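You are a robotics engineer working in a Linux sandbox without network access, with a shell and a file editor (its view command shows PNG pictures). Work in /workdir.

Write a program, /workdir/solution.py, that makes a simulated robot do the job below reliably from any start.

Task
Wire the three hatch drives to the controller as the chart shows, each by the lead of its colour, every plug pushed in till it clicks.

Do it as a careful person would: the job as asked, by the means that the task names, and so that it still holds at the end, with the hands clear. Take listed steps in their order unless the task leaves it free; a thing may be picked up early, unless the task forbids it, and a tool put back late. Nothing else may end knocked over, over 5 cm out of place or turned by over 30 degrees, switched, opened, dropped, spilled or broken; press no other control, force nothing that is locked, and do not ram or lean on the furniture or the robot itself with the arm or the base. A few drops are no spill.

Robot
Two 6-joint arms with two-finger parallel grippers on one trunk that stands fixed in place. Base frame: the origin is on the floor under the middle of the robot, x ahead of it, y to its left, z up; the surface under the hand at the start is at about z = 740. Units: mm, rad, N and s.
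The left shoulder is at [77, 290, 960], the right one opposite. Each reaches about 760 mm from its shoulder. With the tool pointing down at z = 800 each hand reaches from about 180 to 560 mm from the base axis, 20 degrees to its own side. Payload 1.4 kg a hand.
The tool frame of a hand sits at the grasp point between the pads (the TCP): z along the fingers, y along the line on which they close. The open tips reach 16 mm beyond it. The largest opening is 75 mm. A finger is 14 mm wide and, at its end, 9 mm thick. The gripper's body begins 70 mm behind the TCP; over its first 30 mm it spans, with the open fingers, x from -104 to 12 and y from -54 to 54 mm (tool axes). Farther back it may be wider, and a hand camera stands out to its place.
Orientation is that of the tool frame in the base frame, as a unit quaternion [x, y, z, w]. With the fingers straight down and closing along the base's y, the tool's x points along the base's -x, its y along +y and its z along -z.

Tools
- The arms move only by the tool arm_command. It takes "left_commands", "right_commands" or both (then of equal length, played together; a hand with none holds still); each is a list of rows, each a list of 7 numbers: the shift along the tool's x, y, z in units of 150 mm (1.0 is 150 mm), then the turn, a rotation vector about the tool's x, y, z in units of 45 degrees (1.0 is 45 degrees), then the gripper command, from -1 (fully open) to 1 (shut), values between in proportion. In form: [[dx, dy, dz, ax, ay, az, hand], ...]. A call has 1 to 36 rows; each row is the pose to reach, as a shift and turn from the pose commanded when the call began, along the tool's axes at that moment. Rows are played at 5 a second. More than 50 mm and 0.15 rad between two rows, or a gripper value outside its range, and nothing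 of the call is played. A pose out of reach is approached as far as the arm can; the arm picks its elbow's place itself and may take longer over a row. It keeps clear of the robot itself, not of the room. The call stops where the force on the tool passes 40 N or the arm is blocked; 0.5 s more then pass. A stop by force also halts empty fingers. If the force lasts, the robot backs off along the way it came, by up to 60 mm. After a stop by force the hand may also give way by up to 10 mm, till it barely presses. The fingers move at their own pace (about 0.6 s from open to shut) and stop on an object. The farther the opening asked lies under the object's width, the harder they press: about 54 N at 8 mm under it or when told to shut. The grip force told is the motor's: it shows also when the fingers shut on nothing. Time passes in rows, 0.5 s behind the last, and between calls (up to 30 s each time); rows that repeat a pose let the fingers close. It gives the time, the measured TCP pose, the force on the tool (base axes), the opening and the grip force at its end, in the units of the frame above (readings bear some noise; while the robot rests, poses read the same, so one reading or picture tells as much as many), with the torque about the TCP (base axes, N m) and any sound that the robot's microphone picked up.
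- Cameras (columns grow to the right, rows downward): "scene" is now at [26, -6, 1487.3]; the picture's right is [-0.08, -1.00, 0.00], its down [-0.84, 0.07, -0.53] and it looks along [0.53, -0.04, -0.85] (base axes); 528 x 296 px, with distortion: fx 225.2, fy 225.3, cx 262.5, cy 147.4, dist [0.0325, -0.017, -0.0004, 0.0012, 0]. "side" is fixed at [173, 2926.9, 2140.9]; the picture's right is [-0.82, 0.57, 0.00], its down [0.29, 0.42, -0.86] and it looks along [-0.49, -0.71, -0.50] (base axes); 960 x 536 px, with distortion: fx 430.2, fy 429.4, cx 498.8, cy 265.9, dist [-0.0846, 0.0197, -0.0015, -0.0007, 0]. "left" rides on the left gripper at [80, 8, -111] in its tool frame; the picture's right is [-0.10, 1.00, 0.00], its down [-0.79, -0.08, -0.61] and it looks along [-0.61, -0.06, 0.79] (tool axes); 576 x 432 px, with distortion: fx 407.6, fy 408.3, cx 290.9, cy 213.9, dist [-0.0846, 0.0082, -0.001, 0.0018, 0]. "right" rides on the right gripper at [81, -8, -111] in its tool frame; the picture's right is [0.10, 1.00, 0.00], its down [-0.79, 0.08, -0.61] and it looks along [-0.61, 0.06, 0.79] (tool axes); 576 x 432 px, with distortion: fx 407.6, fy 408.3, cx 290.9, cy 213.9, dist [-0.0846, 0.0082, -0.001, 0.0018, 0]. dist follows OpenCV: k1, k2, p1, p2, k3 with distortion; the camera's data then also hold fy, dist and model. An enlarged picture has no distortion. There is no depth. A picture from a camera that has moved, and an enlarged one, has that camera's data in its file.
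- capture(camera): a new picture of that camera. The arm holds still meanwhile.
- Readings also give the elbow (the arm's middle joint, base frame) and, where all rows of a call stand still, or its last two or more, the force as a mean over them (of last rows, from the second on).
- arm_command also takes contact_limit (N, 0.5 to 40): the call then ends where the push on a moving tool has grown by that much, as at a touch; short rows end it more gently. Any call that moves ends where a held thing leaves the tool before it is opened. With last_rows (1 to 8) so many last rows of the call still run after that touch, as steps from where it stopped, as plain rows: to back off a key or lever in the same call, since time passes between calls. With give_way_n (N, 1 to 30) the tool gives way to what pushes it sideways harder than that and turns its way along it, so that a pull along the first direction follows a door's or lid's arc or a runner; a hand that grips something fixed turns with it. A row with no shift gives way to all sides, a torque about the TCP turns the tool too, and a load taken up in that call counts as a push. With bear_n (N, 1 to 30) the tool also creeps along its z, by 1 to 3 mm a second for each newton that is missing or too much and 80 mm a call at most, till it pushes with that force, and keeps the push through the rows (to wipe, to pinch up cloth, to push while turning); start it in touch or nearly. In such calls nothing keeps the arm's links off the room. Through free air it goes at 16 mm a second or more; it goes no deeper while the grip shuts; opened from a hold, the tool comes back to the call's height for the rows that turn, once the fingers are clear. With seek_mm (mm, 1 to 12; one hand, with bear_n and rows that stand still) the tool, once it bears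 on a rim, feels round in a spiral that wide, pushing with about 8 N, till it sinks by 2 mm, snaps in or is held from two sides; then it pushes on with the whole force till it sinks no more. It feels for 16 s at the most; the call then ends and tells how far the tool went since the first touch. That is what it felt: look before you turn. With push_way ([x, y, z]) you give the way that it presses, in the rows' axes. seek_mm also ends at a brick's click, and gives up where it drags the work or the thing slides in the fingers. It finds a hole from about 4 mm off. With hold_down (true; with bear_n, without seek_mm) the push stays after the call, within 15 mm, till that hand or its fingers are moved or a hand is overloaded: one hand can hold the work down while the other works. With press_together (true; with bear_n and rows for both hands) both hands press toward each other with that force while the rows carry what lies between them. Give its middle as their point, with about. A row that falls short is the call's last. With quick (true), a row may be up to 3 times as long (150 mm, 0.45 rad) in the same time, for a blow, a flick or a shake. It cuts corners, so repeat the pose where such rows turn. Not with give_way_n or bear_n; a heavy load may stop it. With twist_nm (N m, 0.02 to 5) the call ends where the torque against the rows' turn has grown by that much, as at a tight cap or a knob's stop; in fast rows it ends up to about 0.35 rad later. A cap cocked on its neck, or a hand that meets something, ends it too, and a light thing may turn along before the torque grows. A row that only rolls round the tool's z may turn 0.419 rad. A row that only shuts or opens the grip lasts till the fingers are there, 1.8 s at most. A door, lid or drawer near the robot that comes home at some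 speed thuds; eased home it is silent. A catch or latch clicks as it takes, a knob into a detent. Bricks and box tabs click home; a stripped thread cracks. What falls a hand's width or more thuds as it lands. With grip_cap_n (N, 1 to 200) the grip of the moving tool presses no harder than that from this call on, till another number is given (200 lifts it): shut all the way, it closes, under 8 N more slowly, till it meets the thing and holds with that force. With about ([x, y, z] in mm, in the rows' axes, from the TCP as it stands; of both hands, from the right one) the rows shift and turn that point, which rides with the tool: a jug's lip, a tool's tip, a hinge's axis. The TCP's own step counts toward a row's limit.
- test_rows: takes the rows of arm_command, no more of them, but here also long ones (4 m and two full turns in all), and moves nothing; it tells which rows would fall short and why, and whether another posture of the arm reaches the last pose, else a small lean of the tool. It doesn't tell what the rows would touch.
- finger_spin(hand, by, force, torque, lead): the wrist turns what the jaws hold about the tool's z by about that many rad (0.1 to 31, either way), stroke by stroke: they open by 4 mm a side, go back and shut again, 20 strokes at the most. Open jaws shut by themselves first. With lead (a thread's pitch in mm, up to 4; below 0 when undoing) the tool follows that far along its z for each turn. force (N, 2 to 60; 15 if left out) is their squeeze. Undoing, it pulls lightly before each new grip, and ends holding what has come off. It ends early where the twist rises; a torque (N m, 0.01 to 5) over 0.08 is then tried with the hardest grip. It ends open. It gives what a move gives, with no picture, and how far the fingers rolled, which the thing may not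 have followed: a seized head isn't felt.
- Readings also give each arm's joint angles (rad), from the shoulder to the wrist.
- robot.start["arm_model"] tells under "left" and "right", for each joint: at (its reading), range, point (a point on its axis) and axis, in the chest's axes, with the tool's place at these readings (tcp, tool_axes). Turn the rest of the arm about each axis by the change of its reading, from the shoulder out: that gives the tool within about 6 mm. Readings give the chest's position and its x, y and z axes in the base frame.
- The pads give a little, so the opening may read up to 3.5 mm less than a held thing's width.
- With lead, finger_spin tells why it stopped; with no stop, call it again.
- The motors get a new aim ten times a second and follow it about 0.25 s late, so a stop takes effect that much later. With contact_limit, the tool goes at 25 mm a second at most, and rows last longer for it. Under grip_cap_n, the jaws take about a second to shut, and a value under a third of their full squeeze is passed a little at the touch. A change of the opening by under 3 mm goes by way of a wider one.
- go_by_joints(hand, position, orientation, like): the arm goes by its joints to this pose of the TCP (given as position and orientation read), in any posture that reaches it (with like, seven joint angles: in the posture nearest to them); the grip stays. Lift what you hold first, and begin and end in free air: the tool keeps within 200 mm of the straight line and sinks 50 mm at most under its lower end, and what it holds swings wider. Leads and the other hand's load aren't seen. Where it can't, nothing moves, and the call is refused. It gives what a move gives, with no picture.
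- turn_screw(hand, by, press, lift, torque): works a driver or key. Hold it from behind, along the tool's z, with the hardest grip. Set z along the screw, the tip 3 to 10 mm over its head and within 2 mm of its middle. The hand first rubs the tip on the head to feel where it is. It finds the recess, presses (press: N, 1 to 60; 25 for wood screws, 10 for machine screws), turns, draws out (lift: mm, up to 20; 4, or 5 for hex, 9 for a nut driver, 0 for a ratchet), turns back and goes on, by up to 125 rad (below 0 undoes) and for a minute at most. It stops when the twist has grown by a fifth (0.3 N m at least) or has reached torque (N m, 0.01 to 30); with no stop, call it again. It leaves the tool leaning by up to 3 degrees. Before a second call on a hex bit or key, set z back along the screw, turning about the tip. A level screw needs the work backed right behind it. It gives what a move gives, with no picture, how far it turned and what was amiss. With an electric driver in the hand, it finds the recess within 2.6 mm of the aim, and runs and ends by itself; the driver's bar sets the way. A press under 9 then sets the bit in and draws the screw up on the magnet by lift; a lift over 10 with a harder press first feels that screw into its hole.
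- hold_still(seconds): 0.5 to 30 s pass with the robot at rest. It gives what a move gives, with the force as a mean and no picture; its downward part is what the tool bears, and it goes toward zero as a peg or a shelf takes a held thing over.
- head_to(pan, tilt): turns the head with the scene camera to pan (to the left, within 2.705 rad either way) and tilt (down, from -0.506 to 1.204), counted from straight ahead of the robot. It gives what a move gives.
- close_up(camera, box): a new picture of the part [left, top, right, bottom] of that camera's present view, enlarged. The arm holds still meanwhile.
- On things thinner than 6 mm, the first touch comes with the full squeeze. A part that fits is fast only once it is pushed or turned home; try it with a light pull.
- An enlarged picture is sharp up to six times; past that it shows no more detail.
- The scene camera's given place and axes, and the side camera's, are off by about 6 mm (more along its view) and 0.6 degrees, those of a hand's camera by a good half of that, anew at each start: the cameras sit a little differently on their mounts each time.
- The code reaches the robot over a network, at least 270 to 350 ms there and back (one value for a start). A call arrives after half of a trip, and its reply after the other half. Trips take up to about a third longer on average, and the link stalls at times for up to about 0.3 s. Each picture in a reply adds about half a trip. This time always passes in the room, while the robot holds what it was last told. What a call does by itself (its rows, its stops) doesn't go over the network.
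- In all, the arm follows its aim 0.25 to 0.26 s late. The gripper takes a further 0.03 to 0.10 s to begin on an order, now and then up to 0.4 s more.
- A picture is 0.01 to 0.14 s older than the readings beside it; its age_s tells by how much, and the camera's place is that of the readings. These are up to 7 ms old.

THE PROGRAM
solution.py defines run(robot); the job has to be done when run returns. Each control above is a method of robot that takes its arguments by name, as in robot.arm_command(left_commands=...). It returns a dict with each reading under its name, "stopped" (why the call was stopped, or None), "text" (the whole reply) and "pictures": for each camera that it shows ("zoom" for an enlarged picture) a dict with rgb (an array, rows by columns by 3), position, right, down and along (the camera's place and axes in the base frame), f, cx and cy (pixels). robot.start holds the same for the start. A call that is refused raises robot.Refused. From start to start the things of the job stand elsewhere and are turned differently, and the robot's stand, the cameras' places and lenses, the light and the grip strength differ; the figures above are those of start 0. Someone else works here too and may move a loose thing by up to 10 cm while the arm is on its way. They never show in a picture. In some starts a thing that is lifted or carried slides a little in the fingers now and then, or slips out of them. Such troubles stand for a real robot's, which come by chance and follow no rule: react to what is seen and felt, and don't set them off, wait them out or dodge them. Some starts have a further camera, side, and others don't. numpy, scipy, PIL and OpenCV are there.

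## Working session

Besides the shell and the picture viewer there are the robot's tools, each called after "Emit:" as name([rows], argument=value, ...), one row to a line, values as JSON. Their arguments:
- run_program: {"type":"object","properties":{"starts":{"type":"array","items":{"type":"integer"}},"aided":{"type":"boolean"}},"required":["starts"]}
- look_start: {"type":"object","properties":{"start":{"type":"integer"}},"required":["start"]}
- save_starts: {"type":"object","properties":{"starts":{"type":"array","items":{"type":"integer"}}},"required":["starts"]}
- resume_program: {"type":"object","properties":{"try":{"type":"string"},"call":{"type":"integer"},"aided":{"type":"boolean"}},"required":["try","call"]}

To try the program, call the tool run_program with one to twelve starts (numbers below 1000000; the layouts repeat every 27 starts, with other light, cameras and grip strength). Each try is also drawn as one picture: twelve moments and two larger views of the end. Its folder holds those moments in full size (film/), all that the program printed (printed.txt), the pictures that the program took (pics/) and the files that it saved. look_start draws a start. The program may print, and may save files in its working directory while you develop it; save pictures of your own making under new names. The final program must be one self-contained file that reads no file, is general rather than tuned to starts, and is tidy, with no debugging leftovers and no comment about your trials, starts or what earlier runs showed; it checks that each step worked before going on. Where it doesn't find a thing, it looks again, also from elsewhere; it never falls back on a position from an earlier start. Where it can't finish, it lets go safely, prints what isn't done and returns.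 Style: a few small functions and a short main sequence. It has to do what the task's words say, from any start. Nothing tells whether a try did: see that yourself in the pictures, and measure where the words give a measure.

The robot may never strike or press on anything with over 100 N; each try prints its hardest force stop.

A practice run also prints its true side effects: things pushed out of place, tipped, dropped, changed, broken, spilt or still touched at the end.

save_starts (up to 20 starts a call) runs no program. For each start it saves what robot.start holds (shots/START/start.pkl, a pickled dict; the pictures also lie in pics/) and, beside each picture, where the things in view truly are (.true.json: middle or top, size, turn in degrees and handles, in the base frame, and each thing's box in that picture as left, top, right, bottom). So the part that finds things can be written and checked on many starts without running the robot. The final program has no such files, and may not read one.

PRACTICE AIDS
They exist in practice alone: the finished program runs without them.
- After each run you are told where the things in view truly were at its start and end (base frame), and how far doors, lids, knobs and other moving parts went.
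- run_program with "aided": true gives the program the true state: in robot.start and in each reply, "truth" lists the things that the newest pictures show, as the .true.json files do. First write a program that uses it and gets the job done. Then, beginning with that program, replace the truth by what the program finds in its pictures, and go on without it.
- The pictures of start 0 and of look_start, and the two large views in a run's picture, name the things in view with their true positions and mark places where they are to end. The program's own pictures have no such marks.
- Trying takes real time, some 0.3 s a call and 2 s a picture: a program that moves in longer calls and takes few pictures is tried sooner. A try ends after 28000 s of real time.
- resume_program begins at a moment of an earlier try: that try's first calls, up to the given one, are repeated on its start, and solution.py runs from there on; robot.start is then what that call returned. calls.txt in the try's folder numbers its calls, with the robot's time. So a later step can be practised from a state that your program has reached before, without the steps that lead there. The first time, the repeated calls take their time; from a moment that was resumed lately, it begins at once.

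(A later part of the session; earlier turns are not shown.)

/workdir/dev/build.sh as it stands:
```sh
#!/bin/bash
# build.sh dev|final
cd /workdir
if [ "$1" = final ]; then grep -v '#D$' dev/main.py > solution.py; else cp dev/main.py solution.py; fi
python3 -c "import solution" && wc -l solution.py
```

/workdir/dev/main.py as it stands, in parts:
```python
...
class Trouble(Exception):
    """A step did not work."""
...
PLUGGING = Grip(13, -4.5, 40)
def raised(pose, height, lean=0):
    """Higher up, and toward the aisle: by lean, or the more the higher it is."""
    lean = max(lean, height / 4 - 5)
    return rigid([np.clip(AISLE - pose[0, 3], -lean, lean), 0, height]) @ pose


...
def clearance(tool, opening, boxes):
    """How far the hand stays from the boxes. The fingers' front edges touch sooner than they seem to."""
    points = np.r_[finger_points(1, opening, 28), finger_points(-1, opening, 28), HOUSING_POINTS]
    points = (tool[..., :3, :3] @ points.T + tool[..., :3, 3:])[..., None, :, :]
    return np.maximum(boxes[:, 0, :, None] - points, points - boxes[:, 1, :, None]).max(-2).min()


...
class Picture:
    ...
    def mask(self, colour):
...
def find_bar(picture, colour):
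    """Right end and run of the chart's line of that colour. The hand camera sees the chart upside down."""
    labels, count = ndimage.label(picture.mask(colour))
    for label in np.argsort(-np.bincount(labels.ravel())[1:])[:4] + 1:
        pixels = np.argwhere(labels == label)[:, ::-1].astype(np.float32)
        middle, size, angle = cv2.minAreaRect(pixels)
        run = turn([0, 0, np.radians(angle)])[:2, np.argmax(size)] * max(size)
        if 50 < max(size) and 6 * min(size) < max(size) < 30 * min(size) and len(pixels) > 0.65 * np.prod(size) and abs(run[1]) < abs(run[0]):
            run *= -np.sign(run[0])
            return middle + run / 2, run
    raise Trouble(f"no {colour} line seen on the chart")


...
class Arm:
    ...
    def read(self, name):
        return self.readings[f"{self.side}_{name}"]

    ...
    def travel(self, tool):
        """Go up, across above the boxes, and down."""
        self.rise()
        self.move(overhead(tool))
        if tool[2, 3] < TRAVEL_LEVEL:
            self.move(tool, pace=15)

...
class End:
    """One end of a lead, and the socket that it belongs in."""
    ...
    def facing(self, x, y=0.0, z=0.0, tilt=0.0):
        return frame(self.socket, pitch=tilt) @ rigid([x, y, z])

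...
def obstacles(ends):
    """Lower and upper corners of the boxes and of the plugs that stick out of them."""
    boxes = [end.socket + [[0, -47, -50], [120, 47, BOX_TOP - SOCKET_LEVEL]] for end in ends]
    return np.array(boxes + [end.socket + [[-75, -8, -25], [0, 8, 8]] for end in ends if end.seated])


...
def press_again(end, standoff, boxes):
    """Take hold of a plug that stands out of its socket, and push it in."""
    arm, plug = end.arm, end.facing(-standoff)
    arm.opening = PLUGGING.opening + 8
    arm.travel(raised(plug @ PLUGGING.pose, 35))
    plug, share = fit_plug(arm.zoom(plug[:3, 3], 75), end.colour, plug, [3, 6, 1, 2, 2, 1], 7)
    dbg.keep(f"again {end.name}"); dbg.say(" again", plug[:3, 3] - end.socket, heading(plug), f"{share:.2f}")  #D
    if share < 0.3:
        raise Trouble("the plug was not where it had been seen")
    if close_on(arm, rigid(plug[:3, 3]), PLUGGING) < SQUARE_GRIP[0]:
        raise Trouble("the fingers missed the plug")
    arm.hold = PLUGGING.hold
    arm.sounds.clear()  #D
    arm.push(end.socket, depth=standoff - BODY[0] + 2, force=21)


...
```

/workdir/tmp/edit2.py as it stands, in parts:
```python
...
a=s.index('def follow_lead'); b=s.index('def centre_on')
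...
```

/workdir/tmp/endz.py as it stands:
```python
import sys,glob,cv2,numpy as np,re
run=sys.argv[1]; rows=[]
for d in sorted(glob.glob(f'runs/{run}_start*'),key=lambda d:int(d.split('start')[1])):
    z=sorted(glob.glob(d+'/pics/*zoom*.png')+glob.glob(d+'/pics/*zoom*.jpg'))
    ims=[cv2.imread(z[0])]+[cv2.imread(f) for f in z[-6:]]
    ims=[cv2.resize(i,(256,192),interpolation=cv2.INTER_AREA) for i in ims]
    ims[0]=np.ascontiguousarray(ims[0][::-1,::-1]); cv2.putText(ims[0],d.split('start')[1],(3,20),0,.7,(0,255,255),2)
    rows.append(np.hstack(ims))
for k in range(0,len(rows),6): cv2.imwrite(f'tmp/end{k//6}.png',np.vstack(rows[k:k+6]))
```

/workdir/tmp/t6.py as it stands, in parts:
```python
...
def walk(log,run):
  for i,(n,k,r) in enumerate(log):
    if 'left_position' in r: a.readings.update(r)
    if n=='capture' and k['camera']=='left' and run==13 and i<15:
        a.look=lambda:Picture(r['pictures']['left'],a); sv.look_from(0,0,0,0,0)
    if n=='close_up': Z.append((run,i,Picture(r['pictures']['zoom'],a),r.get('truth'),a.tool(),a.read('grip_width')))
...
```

```bash
cd /workdir && cp dev/main.py dev/main_043.py && bash dev/build.sh final && cp solution.py dev/final_043.py && python3 - <<'EOF'
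import ast,re,collections
src=open('solution.py').read(); t=ast.parse(src)
words=collections.Counter(re.findall(r'[A-Za-z_]\w*',src))
defs=[n.name for n in ast.walk(t) if isinstance(n,(ast.FunctionDef,ast.ClassDef))]+[x.id for n in t.body if isinstance(n,ast.Assign) for tg in n.targets for x in ast.walk(tg) if isinstance(x,ast.Name)]
defs+=[a.asname or a.name for n in t.body if isinstance(n,(ast.Import,ast.ImportFrom)) for a in n.names]
print('unused top:',[d for d in defs if words[d]<2])
for f in ast.walk(t):
    if isinstance(f,ast.FunctionDef):
        st={n.id for n in ast.walk(f) if isinstance(n,ast.Name) and isinstance(n.ctx,ast.Store)}|{a.arg for a in f.args.args}
        ld={n.id for n in ast.walk(f) if isinstance(n,ast.Name) and isinstance(n.ctx,ast.Load)}
        u=st-ld-{'_','self'}
        if u: print(f.name,u)
print('longest fn',max((f.end_lineno-f.lineno+1,f.name) for f in ast.walk(t) if isinstance(f,ast.FunctionDef)))
print(re.findall(r'open\(|dbg|pickle|truth|#D',src))
EOF
grep -n "#" solution.py | cut -c1-170
```

```text
1047 solution.py
unused top: []
find_bar {'count'}
press_again {'boxes'}
longest fn (21, 'pick')
[]
18:TABLE_DEPTH = 270.0  # from the sockets to the table's front edge
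23:AISLE = 290.0  # an x with free air between the robot's stand and the boxes
28:SEAT = 16.4  # the middle of a plug that is home stands less far before its ring
29:EMPTY_GRIP = 0.8  # fingers that shut on nothing read less
30:SQUARE_GRIP = (11.0, 15.2)  # what they read on the flats of a plug
31:FINGERTIP = np.array([6.0, 0, 16])  # the fingertips' rear corners in the tool frame
33:CLEAR_RAY = np.array([-0.41, 0, 0.912])  # a line of sight of the hand camera that passes the fingers
35:FRICTION = np.radians([0.2, 0.65, 0.52, 0.42, 0.28, 0.24])  # how far each joint trails its command
36:FOLDED = 2.68  # with the elbow bent more, a hand that points down may meet the shoulder
37:STIFFNESS = np.array([80e3, 80e3, 80e3, 10e3, 10e3, 10e3])  # N mm per rad
41:TABLE_MAP = np.array([[1.0, 0, 120], [0, 1, -650], [0, 0, PLUG_LEVEL], [0, 0, 1]])  # map pixel to table point
43:OWN_BODY = np.array([[[-500, -900, 0], [176, 900, 845]], [[-500, -900, 0], [128, 900, 1300]]])  # the stand and the trunk
50:# Geometry
165:# Pictures
379:# The chart
425:# The arms. Their errors are 6 joint offsets, 4 sags, 6 joint gains, and the shift and turn of the camera on its mount.
680:# The job
689:    lies: np.ndarray  # where the plug was last known to be
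690:    spots: list  # where else to look for it
691:    room: np.ndarray = None  # table map of the distance to the other leads
692:    covered: bool = False  # whether one of them lies over the plug
693:    misses: tuple = ()  # where the fingers came up empty since the plug was last held
694:    rests: int = 0  # how often it was laid down
```

```bash
cd /workdir && python3 - <<'EOF'
s=open('dev/main.py').read()
s=s.replace('''    labels, count = ndimage.label(picture.mask(colour))
    for label in np.argsort''','''    labels, _ = ndimage.label(picture.mask(colour))
    for label in np.argsort''')
s=s.replace('''    arm.opening = PLUGGING.opening + 8
    arm.travel(raised(plug @ PLUGGING.pose, 35))
''','''    above, arm.opening = raised(plug @ PLUGGING.pose, 35), PLUGGING.opening + 8
    if clearance(above, arm.opening, boxes) < 0:
        raise Trouble("there is no room to press the plug home")
    arm.travel(above)
''')
open('dev/main.py','w').write(s)
EOF
bash dev/build.sh final && cp dev/main.py dev/main_043.py && cp solution.py dev/final_043.py && python3 - <<'EOF'
import solution as S,numpy as np
for face in (450,550):
    ends=[S.End('red','x',None,np.array([face,y,782.]),None,[],seated=True) for y in (380,235,90,-100,-164,-230)]
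    print([round(float(S.clearance(S.raised(e.facing(-16.4)@S.PLUGGING.pose,35),33,S.obstacles(ends))),1) for e in ends])
print([(s,s%27) for s in (1006,1001,1002,1003,1004,1005,1007,1008,1009,1010,1011,1012)])
EOF
diff dev/final_038.py solution.py
```

```text
1049 solution.py
[18.1, 18.1, 18.1, 18.1, 18.1, 18.1]
[18.1, 18.1, 18.1, 18.1, 18.1, 18.1]
[(1006, 7), (1001, 2), (1002, 3), (1003, 4), (1004, 5), (1005, 6), (1007, 8), (1008, 9), (1009, 10), (1010, 11), (1011, 12), (1012, 13)]
17a18
> TABLE_DEPTH = 270.0  # from the sockets to the table's front edge
382c383
<     labels, count = ndimage.label(picture.mask(colour))
---
>     labels, _ = ndimage.label(picture.mask(colour))
963c964
<     """Whether the other plug would be hard to get at once this one sticks out of its socket."""
---
>     """Whether this plug, once in, would bar the way to the other, or its lead's slack could push that off the table."""
965c966
<     return back < 130 and outward < (130 if back < 70 else 25)
---
>     return (back < 130 and outward < (130 if back < 70 else 25)) or back > TABLE_DEPTH - 50
995,996c996,999
<     arm.opening = PLUGGING.opening + 8
<     arm.travel(raised(plug @ PLUGGING.pose, 35))
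---
>     above, arm.opening = raised(plug @ PLUGGING.pose, 35), PLUGGING.opening + 8
>     if clearance(above, arm.opening, boxes) < 0:
>         raise Trouble("there is no room to press the plug home")
>     arm.travel(above)
```

Emit:
run_program(starts=[1006,1001,1002,1003,1004,1005,1007,1008,1009,1010,1011,1012])

```text
start 1006: the program ran to its end; ended at 559 s after 232 calls; force stops 0; side effects: none; picture: runs/043_start1006/film.png
truly, at the start (base frame, mm): red lead middle [406.0, -29.0, 743.0]; red plug middle [375.0, 270.0, 747.0], turned -87.0 degrees; red plug middle [426.0, -330.0, 747.0], turned -122.0 degrees; yellow lead middle [331.0, -166.0, 743.0]; yellow plug middle [317.0, 137.0, 747.0], turned -93.0 degrees; yellow plug middle [352.0, -469.0, 747.0], turned -78.0 degrees; blue lead middle [374.0, -152.0, 743.0]; blue plug middle [356.0, 148.0, 747.0], turned -82.0 degrees; blue plug middle [416.0, -450.0, 747.0], turned -90.0 degrees
truly, at the end (base frame, mm): red lead middle [480.0, -43.0, 773.0]; red plug middle [533.0, 229.0, 782.0], turned -87.0 degrees; red plug middle [534.0, -314.0, 782.0], turned -103.0 degrees; yellow lead middle [461.0, -144.0, 765.0]; yellow plug middle [534.0, 85.0, 782.0], turned -3.0 degrees; yellow plug middle [534.0, -380.0, 782.0], turned -22.0 degrees; blue lead middle [379.0, -143.0, 755.0]; blue plug middle [533.0, -59.0, 782.0], turned -113.0 degrees; blue plug middle [534.0, -250.0, 782.0], turned 162.0 degrees
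All six plugs clicked home.

start 1001: the program ran to its end; ended at 535 s after 229 calls; force stops 0; side effects: none; picture: runs/043_start1001/film.png
truly, at the start (base frame, mm): red lead middle [369.0, -100.0, 745.0]; red plug middle [371.0, 197.0, 747.0], turned -111.0 degrees; red plug middle [325.0, -381.0, 748.0], turned -119.0 degrees; yellow lead middle [352.0, -44.0, 744.0]; yellow plug middle [280.0, 242.0, 747.0], turned -35.0 degrees; yellow plug middle [371.0, -338.0, 747.0], turned 68.0 degrees; blue lead middle [434.0, -40.0, 743.0]; blue plug middle [431.0, 263.0, 747.0], turned -62.0 degrees; blue plug middle [430.0, -344.0, 747.0], turned -124.0 degrees
truly, at the end (base frame, mm): red lead middle [431.0, 56.0, 774.0]; red plug middle [483.0, 329.0, 782.0], turned -87.0 degrees; red plug middle [484.0, -213.0, 782.0], turned -98.0 degrees; yellow lead middle [414.0, -41.0, 763.0]; yellow plug middle [483.0, 186.0, 782.0], turned 129.0 degrees; yellow plug middle [484.0, -280.0, 782.0], turned 122.0 degrees; blue lead middle [328.0, -57.0, 757.0]; blue plug middle [484.0, -150.0, 782.0], turned 62.0 degrees
All six plugs clicked home.

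start 1002: the program ran to its end; ended at 578 s after 246 calls; force stops 0; side effects: none; picture: runs/043_start1002/film.png
truly, at the start (base frame, mm): red lead middle [399.0, -88.0, 743.0]; red plug middle [346.0, 207.0, 747.0], turned -93.0 degrees; red plug middle [451.0, -383.0, 747.0], turned -101.0 degrees; yellow lead middle [297.0, -10.0, 743.0]; yellow plug middle [275.0, 292.0, 747.0], turned -42.0 degrees; yellow plug middle [325.0, -313.0, 747.0], turned 134.0 degrees; blue lead middle [434.0, -20.0, 744.0]; blue plug middle [454.0, 281.0, 747.0], turned -72.0 degrees; blue plug middle [381.0, -317.0, 747.0], turned -152.0 degrees
truly, at the end (base frame, mm): red lead middle [432.0, 56.0, 774.0]; red plug middle [484.0, 329.0, 782.0], turned -86.0 degrees; red plug middle [484.0, -214.0, 782.0], turned -105.0 degrees; yellow lead middle [413.0, -41.0, 762.0]; yellow plug middle [483.0, 185.0, 781.0], turned -26.0 degrees; yellow plug middle [484.0, -280.0, 782.0], turned -118.0 degrees; blue lead middle [328.0, -58.0, 756.0]; blue plug middle [484.0, 40.0, 782.0], turned -52.0 degrees; blue plug middle [484.0, -150.0, 782.0], turned -5.0 degrees
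All six plugs clicked home.

start 1003: the program ran to its end; ended at 722 s after 292 calls; force stops 0; side effects: none; picture: runs/043_start1003/film.png
truly, at the start (base frame, mm): red lead middle [283.0, -90.0, 743.0]; red plug middle [336.0, 209.0, 747.0], turned 162.0 degrees; red plug middle [225.0, -388.0, 747.0], turned -163.0 degrees; yellow lead middle [354.0, -112.0, 743.0]; yellow plug middle [412.0, 185.0, 747.0], turned -164.0 degrees; yellow plug middle [292.0, -406.0, 747.0], turned -122.0 degrees; blue lead middle [383.0, 21.0, 744.0]; blue plug middle [381.0, 316.0, 747.0], turned -76.0 degrees; blue plug middle [360.0, -257.0, 747.0], turned -60.0 degrees; wiring chart middle [709.0, -329.0, 873.0], turned -89.0 degrees
truly, at the end (base frame, mm): red lead middle [381.0, 58.0, 776.0]; red plug middle [434.0, 329.0, 782.0], turned -91.0 degrees; red plug middle [434.0, -214.0, 782.0], turned -109.0 degrees; yellow lead middle [338.0, -47.0, 754.0]; yellow plug middle [433.0, 185.0, 782.0], turned -172.0 degrees; yellow plug middle [434.0, -280.0, 782.0], turned -174.0 degrees; blue lead middle [278.0, -44.0, 756.0]; blue plug middle [434.0, 40.0, 782.0], turned 69.0 degrees; blue plug middle [434.0, -150.0, 782.0], turned 116.0 degrees; wiring chart middle [709.0, -329.0, 873.0], turned -89.0 degrees
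yellow plug for controller C: the plug needs a new grip
All six plugs clicked home.

start 1004: the program ran to its end; ended at 545 s after 229 calls; force stops 0; side effects: none; picture: runs/043_start1004/film.png
truly, at the start (base frame, mm): red lead middle [415.0, 51.0, 743.0]; red plug middle [398.0, 354.0, 747.0], turned -126.0 degrees; red plug middle [427.0, -252.0, 747.0], turned 170.0 degrees; yellow lead middle [360.0, -104.0, 743.0]; yellow plug middle [321.0, 197.0, 747.0], turned 90.0 degrees; yellow plug middle [405.0, -405.0, 747.0], turned 98.0 degrees; blue lead middle [396.0, 5.0, 744.0]; blue plug middle [450.0, 297.0, 747.0], turned -179.0 degrees; blue plug middle [364.0, -292.0, 747.0], turned -77.0 degrees
truly, at the end (base frame, mm): red lead middle [474.0, 58.0, 768.0]; red plug middle [534.0, 329.0, 782.0], turned -85.0 degrees; yellow lead middle [454.0, -44.0, 764.0]; yellow plug middle [534.0, -280.0, 782.0], turned -33.0 degrees; blue lead middle [437.0, 4.0, 759.0]; blue plug middle [534.0, 40.0, 782.0], turned -153.0 degrees; blue plug middle [534.0, -150.0, 782.0], turned 90.0 degrees
All six plugs clicked home.

start 1005: the program ran to its end; ended at 612 s after 248 calls; force stops 0; side effects: none; picture: runs/043_start1005/film.png
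truly, at the start (base frame, mm): red lead middle [317.0, 53.0, 743.0]; red plug middle [259.0, 345.0, 748.0], turned -63.0 degrees; red plug middle [330.0, -249.0, 747.0], turned 102.0 degrees; yellow lead middle [296.0, 156.0, 743.0]; yellow plug middle [285.0, -147.0, 747.0], turned -133.0 degrees; blue lead middle [370.0, 23.0, 743.0]; blue plug middle [348.0, 326.0, 747.0], turned -58.0 degrees; blue plug middle [386.0, -280.0, 747.0], turned -120.0 degrees
truly, at the end (base frame, mm): red lead middle [381.0, 108.0, 777.0]; red plug middle [433.0, 379.0, 782.0], turned -105.0 degrees; red plug middle [433.0, -163.0, 782.0], turned -154.0 degrees; yellow lead middle [337.0, 6.0, 754.0]; yellow plug middle [433.0, 235.0, 782.0], turned -169.0 degrees; yellow plug middle [434.0, -229.0, 782.0], turned -30.0 degrees; blue lead middle [279.0, -5.0, 757.0]; blue plug middle [433.0, 91.0, 782.0], turned 72.0 degrees; blue plug middle [433.0, -100.0, 782.0], turned 52.0 degrees
blue plug for drive 3: the plug needs a new grip
All six plugs clicked home.

start 1007: the program ran to its end; ended at 551 s after 230 calls; force stops 0; side effects: none; picture: runs/043_start1007/film.png
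truly, at the start (base frame, mm): red lead middle [404.0, 166.0, 744.0]; red plug middle [375.0, 461.0, 747.0], turned -78.0 degrees; red plug middle [409.0, -134.0, 747.0], turned -177.0 degrees; yellow lead middle [383.0, 34.0, 744.0]; yellow plug middle [391.0, 333.0, 747.0], turned -169.0 degrees; yellow plug middle [386.0, -261.0, 747.0], turned -76.0 degrees; blue lead middle [501.0, 145.0, 743.0]; blue plug middle [494.0, 449.0, 747.0], turned -61.0 degrees; blue plug middle [501.0, -159.0, 747.0], turned -123.0 degrees
truly, at the end (base frame, mm): red lead middle [482.0, 158.0, 777.0]; red plug middle [533.0, 429.0, 782.0], turned -90.0 degrees; red plug middle [533.0, -113.0, 782.0], turned -107.0 degrees; yellow lead middle [439.0, 53.0, 754.0]; blue lead middle [378.0, 47.0, 756.0]; blue plug middle [534.0, -50.0, 782.0], turned 117.0 degrees
All six plugs clicked home.

start 1008: the program ran to its end; ended at 654 s after 278 calls; force stops 0; side effects: none; picture: runs/043_start1008/film.png
truly, at the start (base frame, mm): red lead middle [388.0, -7.0, 743.0]; red plug middle [421.0, 295.0, 748.0], turned -103.0 degrees; red plug middle [371.0, -309.0, 747.0], turned 93.0 degrees; yellow lead middle [423.0, 84.0, 743.0]; yellow plug middle [383.0, 386.0, 747.0], turned -142.0 degrees; yellow plug middle [466.0, -216.0, 747.0], turned -168.0 degrees; blue lead middle [452.0, 20.0, 743.0]; blue plug middle [443.0, 323.0, 747.0], turned 178.0 degrees; blue plug middle [456.0, -283.0, 747.0], turned -92.0 degrees; wiring chart middle [745.0, -263.0, 873.0], turned -88.0 degrees
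truly, at the end (base frame, mm): red lead middle [435.0, 108.0, 771.0]; red plug middle [484.0, 379.0, 782.0], turned -87.0 degrees; red plug middle [483.0, -164.0, 782.0], turned 108.0 degrees; yellow lead middle [389.0, 5.0, 754.0]; yellow plug middle [484.0, 235.0, 782.0], turned -147.0 degrees; blue lead middle [329.0, -5.0, 757.0]; blue plug middle [484.0, -101.0, 782.0], turned 110.0 degrees
blue plug for drive 3: the plug needs a new grip
red plug for controller B: the plug needs a new grip
All six plugs clicked home.

start 1009: the program ran to its end; ended at 534 s after 228 calls; force stops 0; side effects: none; picture: runs/043_start1009/film.png
truly, at the start (base frame, mm): red lead middle [428.0, -4.0, 743.0]; red plug middle [414.0, 299.0, 747.0], turned 158.0 degrees; red plug middle [436.0, -308.0, 747.0], turned -166.0 degrees; yellow lead middle [382.0, 153.0, 744.0]; yellow plug middle [354.0, -147.0, 747.0], turned 118.0 degrees; blue lead middle [377.0, 25.0, 743.0]; blue plug middle [370.0, 328.0, 747.0], turned 64.0 degrees; blue plug middle [379.0, -278.0, 747.0], turned 78.0 degrees
truly, at the end (base frame, mm): red lead middle [482.0, 108.0, 764.0]; red plug middle [533.0, 379.0, 782.0], turned -85.0 degrees; red plug middle [534.0, -163.0, 782.0], turned -101.0 degrees; yellow lead middle [435.0, 5.0, 759.0]; blue lead middle [430.0, 29.0, 755.0]; blue plug middle [533.0, 90.0, 783.0], turned -169.0 degrees; blue plug middle [534.0, -100.0, 782.0], turned 134.0 degrees
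All six plugs clicked home.

start 1010: the program ran to its end; ended at 620 s after 257 calls; force stops 0; side effects: none; picture: runs/043_start1010/film.png
truly, at the start (base frame, mm): red lead middle [386.0, 37.0, 743.0]; red plug middle [371.0, 340.0, 747.0], turned -20.0 degrees; red plug middle [387.0, -263.0, 747.0], turned -151.0 degrees; yellow lead middle [246.0, -164.0, 743.0]; yellow plug middle [272.0, 138.0, 747.0], turned -51.0 degrees; yellow plug middle [226.0, -467.0, 747.0], turned 124.0 degrees; blue lead middle [414.0, -81.0, 744.0]; blue plug middle [410.0, 217.0, 747.0], turned -89.0 degrees; blue plug middle [377.0, -364.0, 747.0], turned -55.0 degrees; wiring chart middle [695.0, -375.0, 873.0], turned -97.0 degrees
truly, at the end (base frame, mm): red lead middle [385.0, 7.0, 761.0]; red plug middle [433.0, 279.0, 782.0], turned -71.0 degrees; red plug middle [433.0, -263.0, 782.0], turned -107.0 degrees; yellow lead middle [337.0, -98.0, 754.0]; yellow plug middle [433.0, 135.0, 782.0], turned 122.0 degrees; yellow plug middle [434.0, -330.0, 782.0], turned -106.0 degrees; blue lead middle [342.0, -96.0, 764.0]; blue plug middle [433.0, -9.0, 782.0], turned 110.0 degrees; blue plug middle [434.0, -200.0, 782.0], turned -89.0 degrees; wiring chart middle [695.0, -375.0, 873.0], turned -97.0 degrees
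All six plugs clicked home.

start 1011: the program ran to its end; ended at 590 s after 241 calls; force stops 0; side effects: none; picture: runs/043_start1011/film.png
truly, at the start (base frame, mm): red lead middle [454.0, 10.0, 744.0]; red plug middle [512.0, 292.0, 747.0], turned -118.0 degrees; red plug middle [388.0, -276.0, 748.0], turned -105.0 degrees; yellow lead middle [360.0, -207.0, 743.0]; yellow plug middle [365.0, 96.0, 747.0], turned -142.0 degrees; yellow plug middle [390.0, -505.0, 747.0], turned -72.0 degrees; blue lead middle [421.0, -167.0, 743.0]; blue plug middle [476.0, 128.0, 747.0], turned 21.0 degrees; blue plug middle [356.0, -461.0, 748.0], turned -104.0 degrees
truly, at the end (base frame, mm): red lead middle [474.0, -44.0, 771.0]; red plug middle [534.0, 229.0, 782.0], turned -85.0 degrees; red plug middle [533.0, -314.0, 782.0], turned -100.0 degrees; yellow lead middle [439.0, -148.0, 757.0]; yellow plug middle [534.0, 85.0, 782.0], turned -151.0 degrees; blue lead middle [441.0, -164.0, 758.0]; blue plug middle [533.0, -60.0, 783.0], turned -176.0 degrees
All six plugs clicked home.

start 1012: the program ran to its end; ended at 538 s after 223 calls; force stops 0; side effects: none; picture: runs/043_start1012/film.png
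truly, at the start (base frame, mm): red lead middle [399.0, 12.0, 743.0]; red plug middle [413.0, 303.0, 747.0], turned -118.0 degrees; red plug middle [381.0, -285.0, 747.0], turned -104.0 degrees; yellow lead middle [392.0, 99.0, 744.0]; yellow plug middle [426.0, -202.0, 747.0], turned -144.0 degrees; blue lead middle [515.0, 71.0, 743.0]; blue plug middle [504.0, 374.0, 747.0], turned -60.0 degrees; blue plug middle [520.0, -233.0, 747.0], turned -122.0 degrees
truly, at the end (base frame, mm): red lead middle [482.0, 159.0, 777.0]; red plug middle [534.0, 430.0, 782.0], turned -88.0 degrees; red plug middle [534.0, -113.0, 782.0], turned -116.0 degrees; yellow lead middle [439.0, 53.0, 754.0]; yellow plug middle [534.0, 285.0, 782.0], turned -42.0 degrees; blue lead middle [378.0, 49.0, 756.0]; blue plug middle [534.0, -50.0, 782.0], turned 77.0 degrees
All six plugs clicked home.
```

```bash
cd /workdir; python3 tmp/endz.py 043; python3 -c "print([(s,s%27) for s in range(1013,1025)])"
```

```text
[(1013, 14), (1014, 15), (1015, 16), (1016, 17), (1017, 18), (1018, 19), (1019, 20), (1020, 21), (1021, 22), (1022, 23), (1023, 24), (1024, 25)]
```

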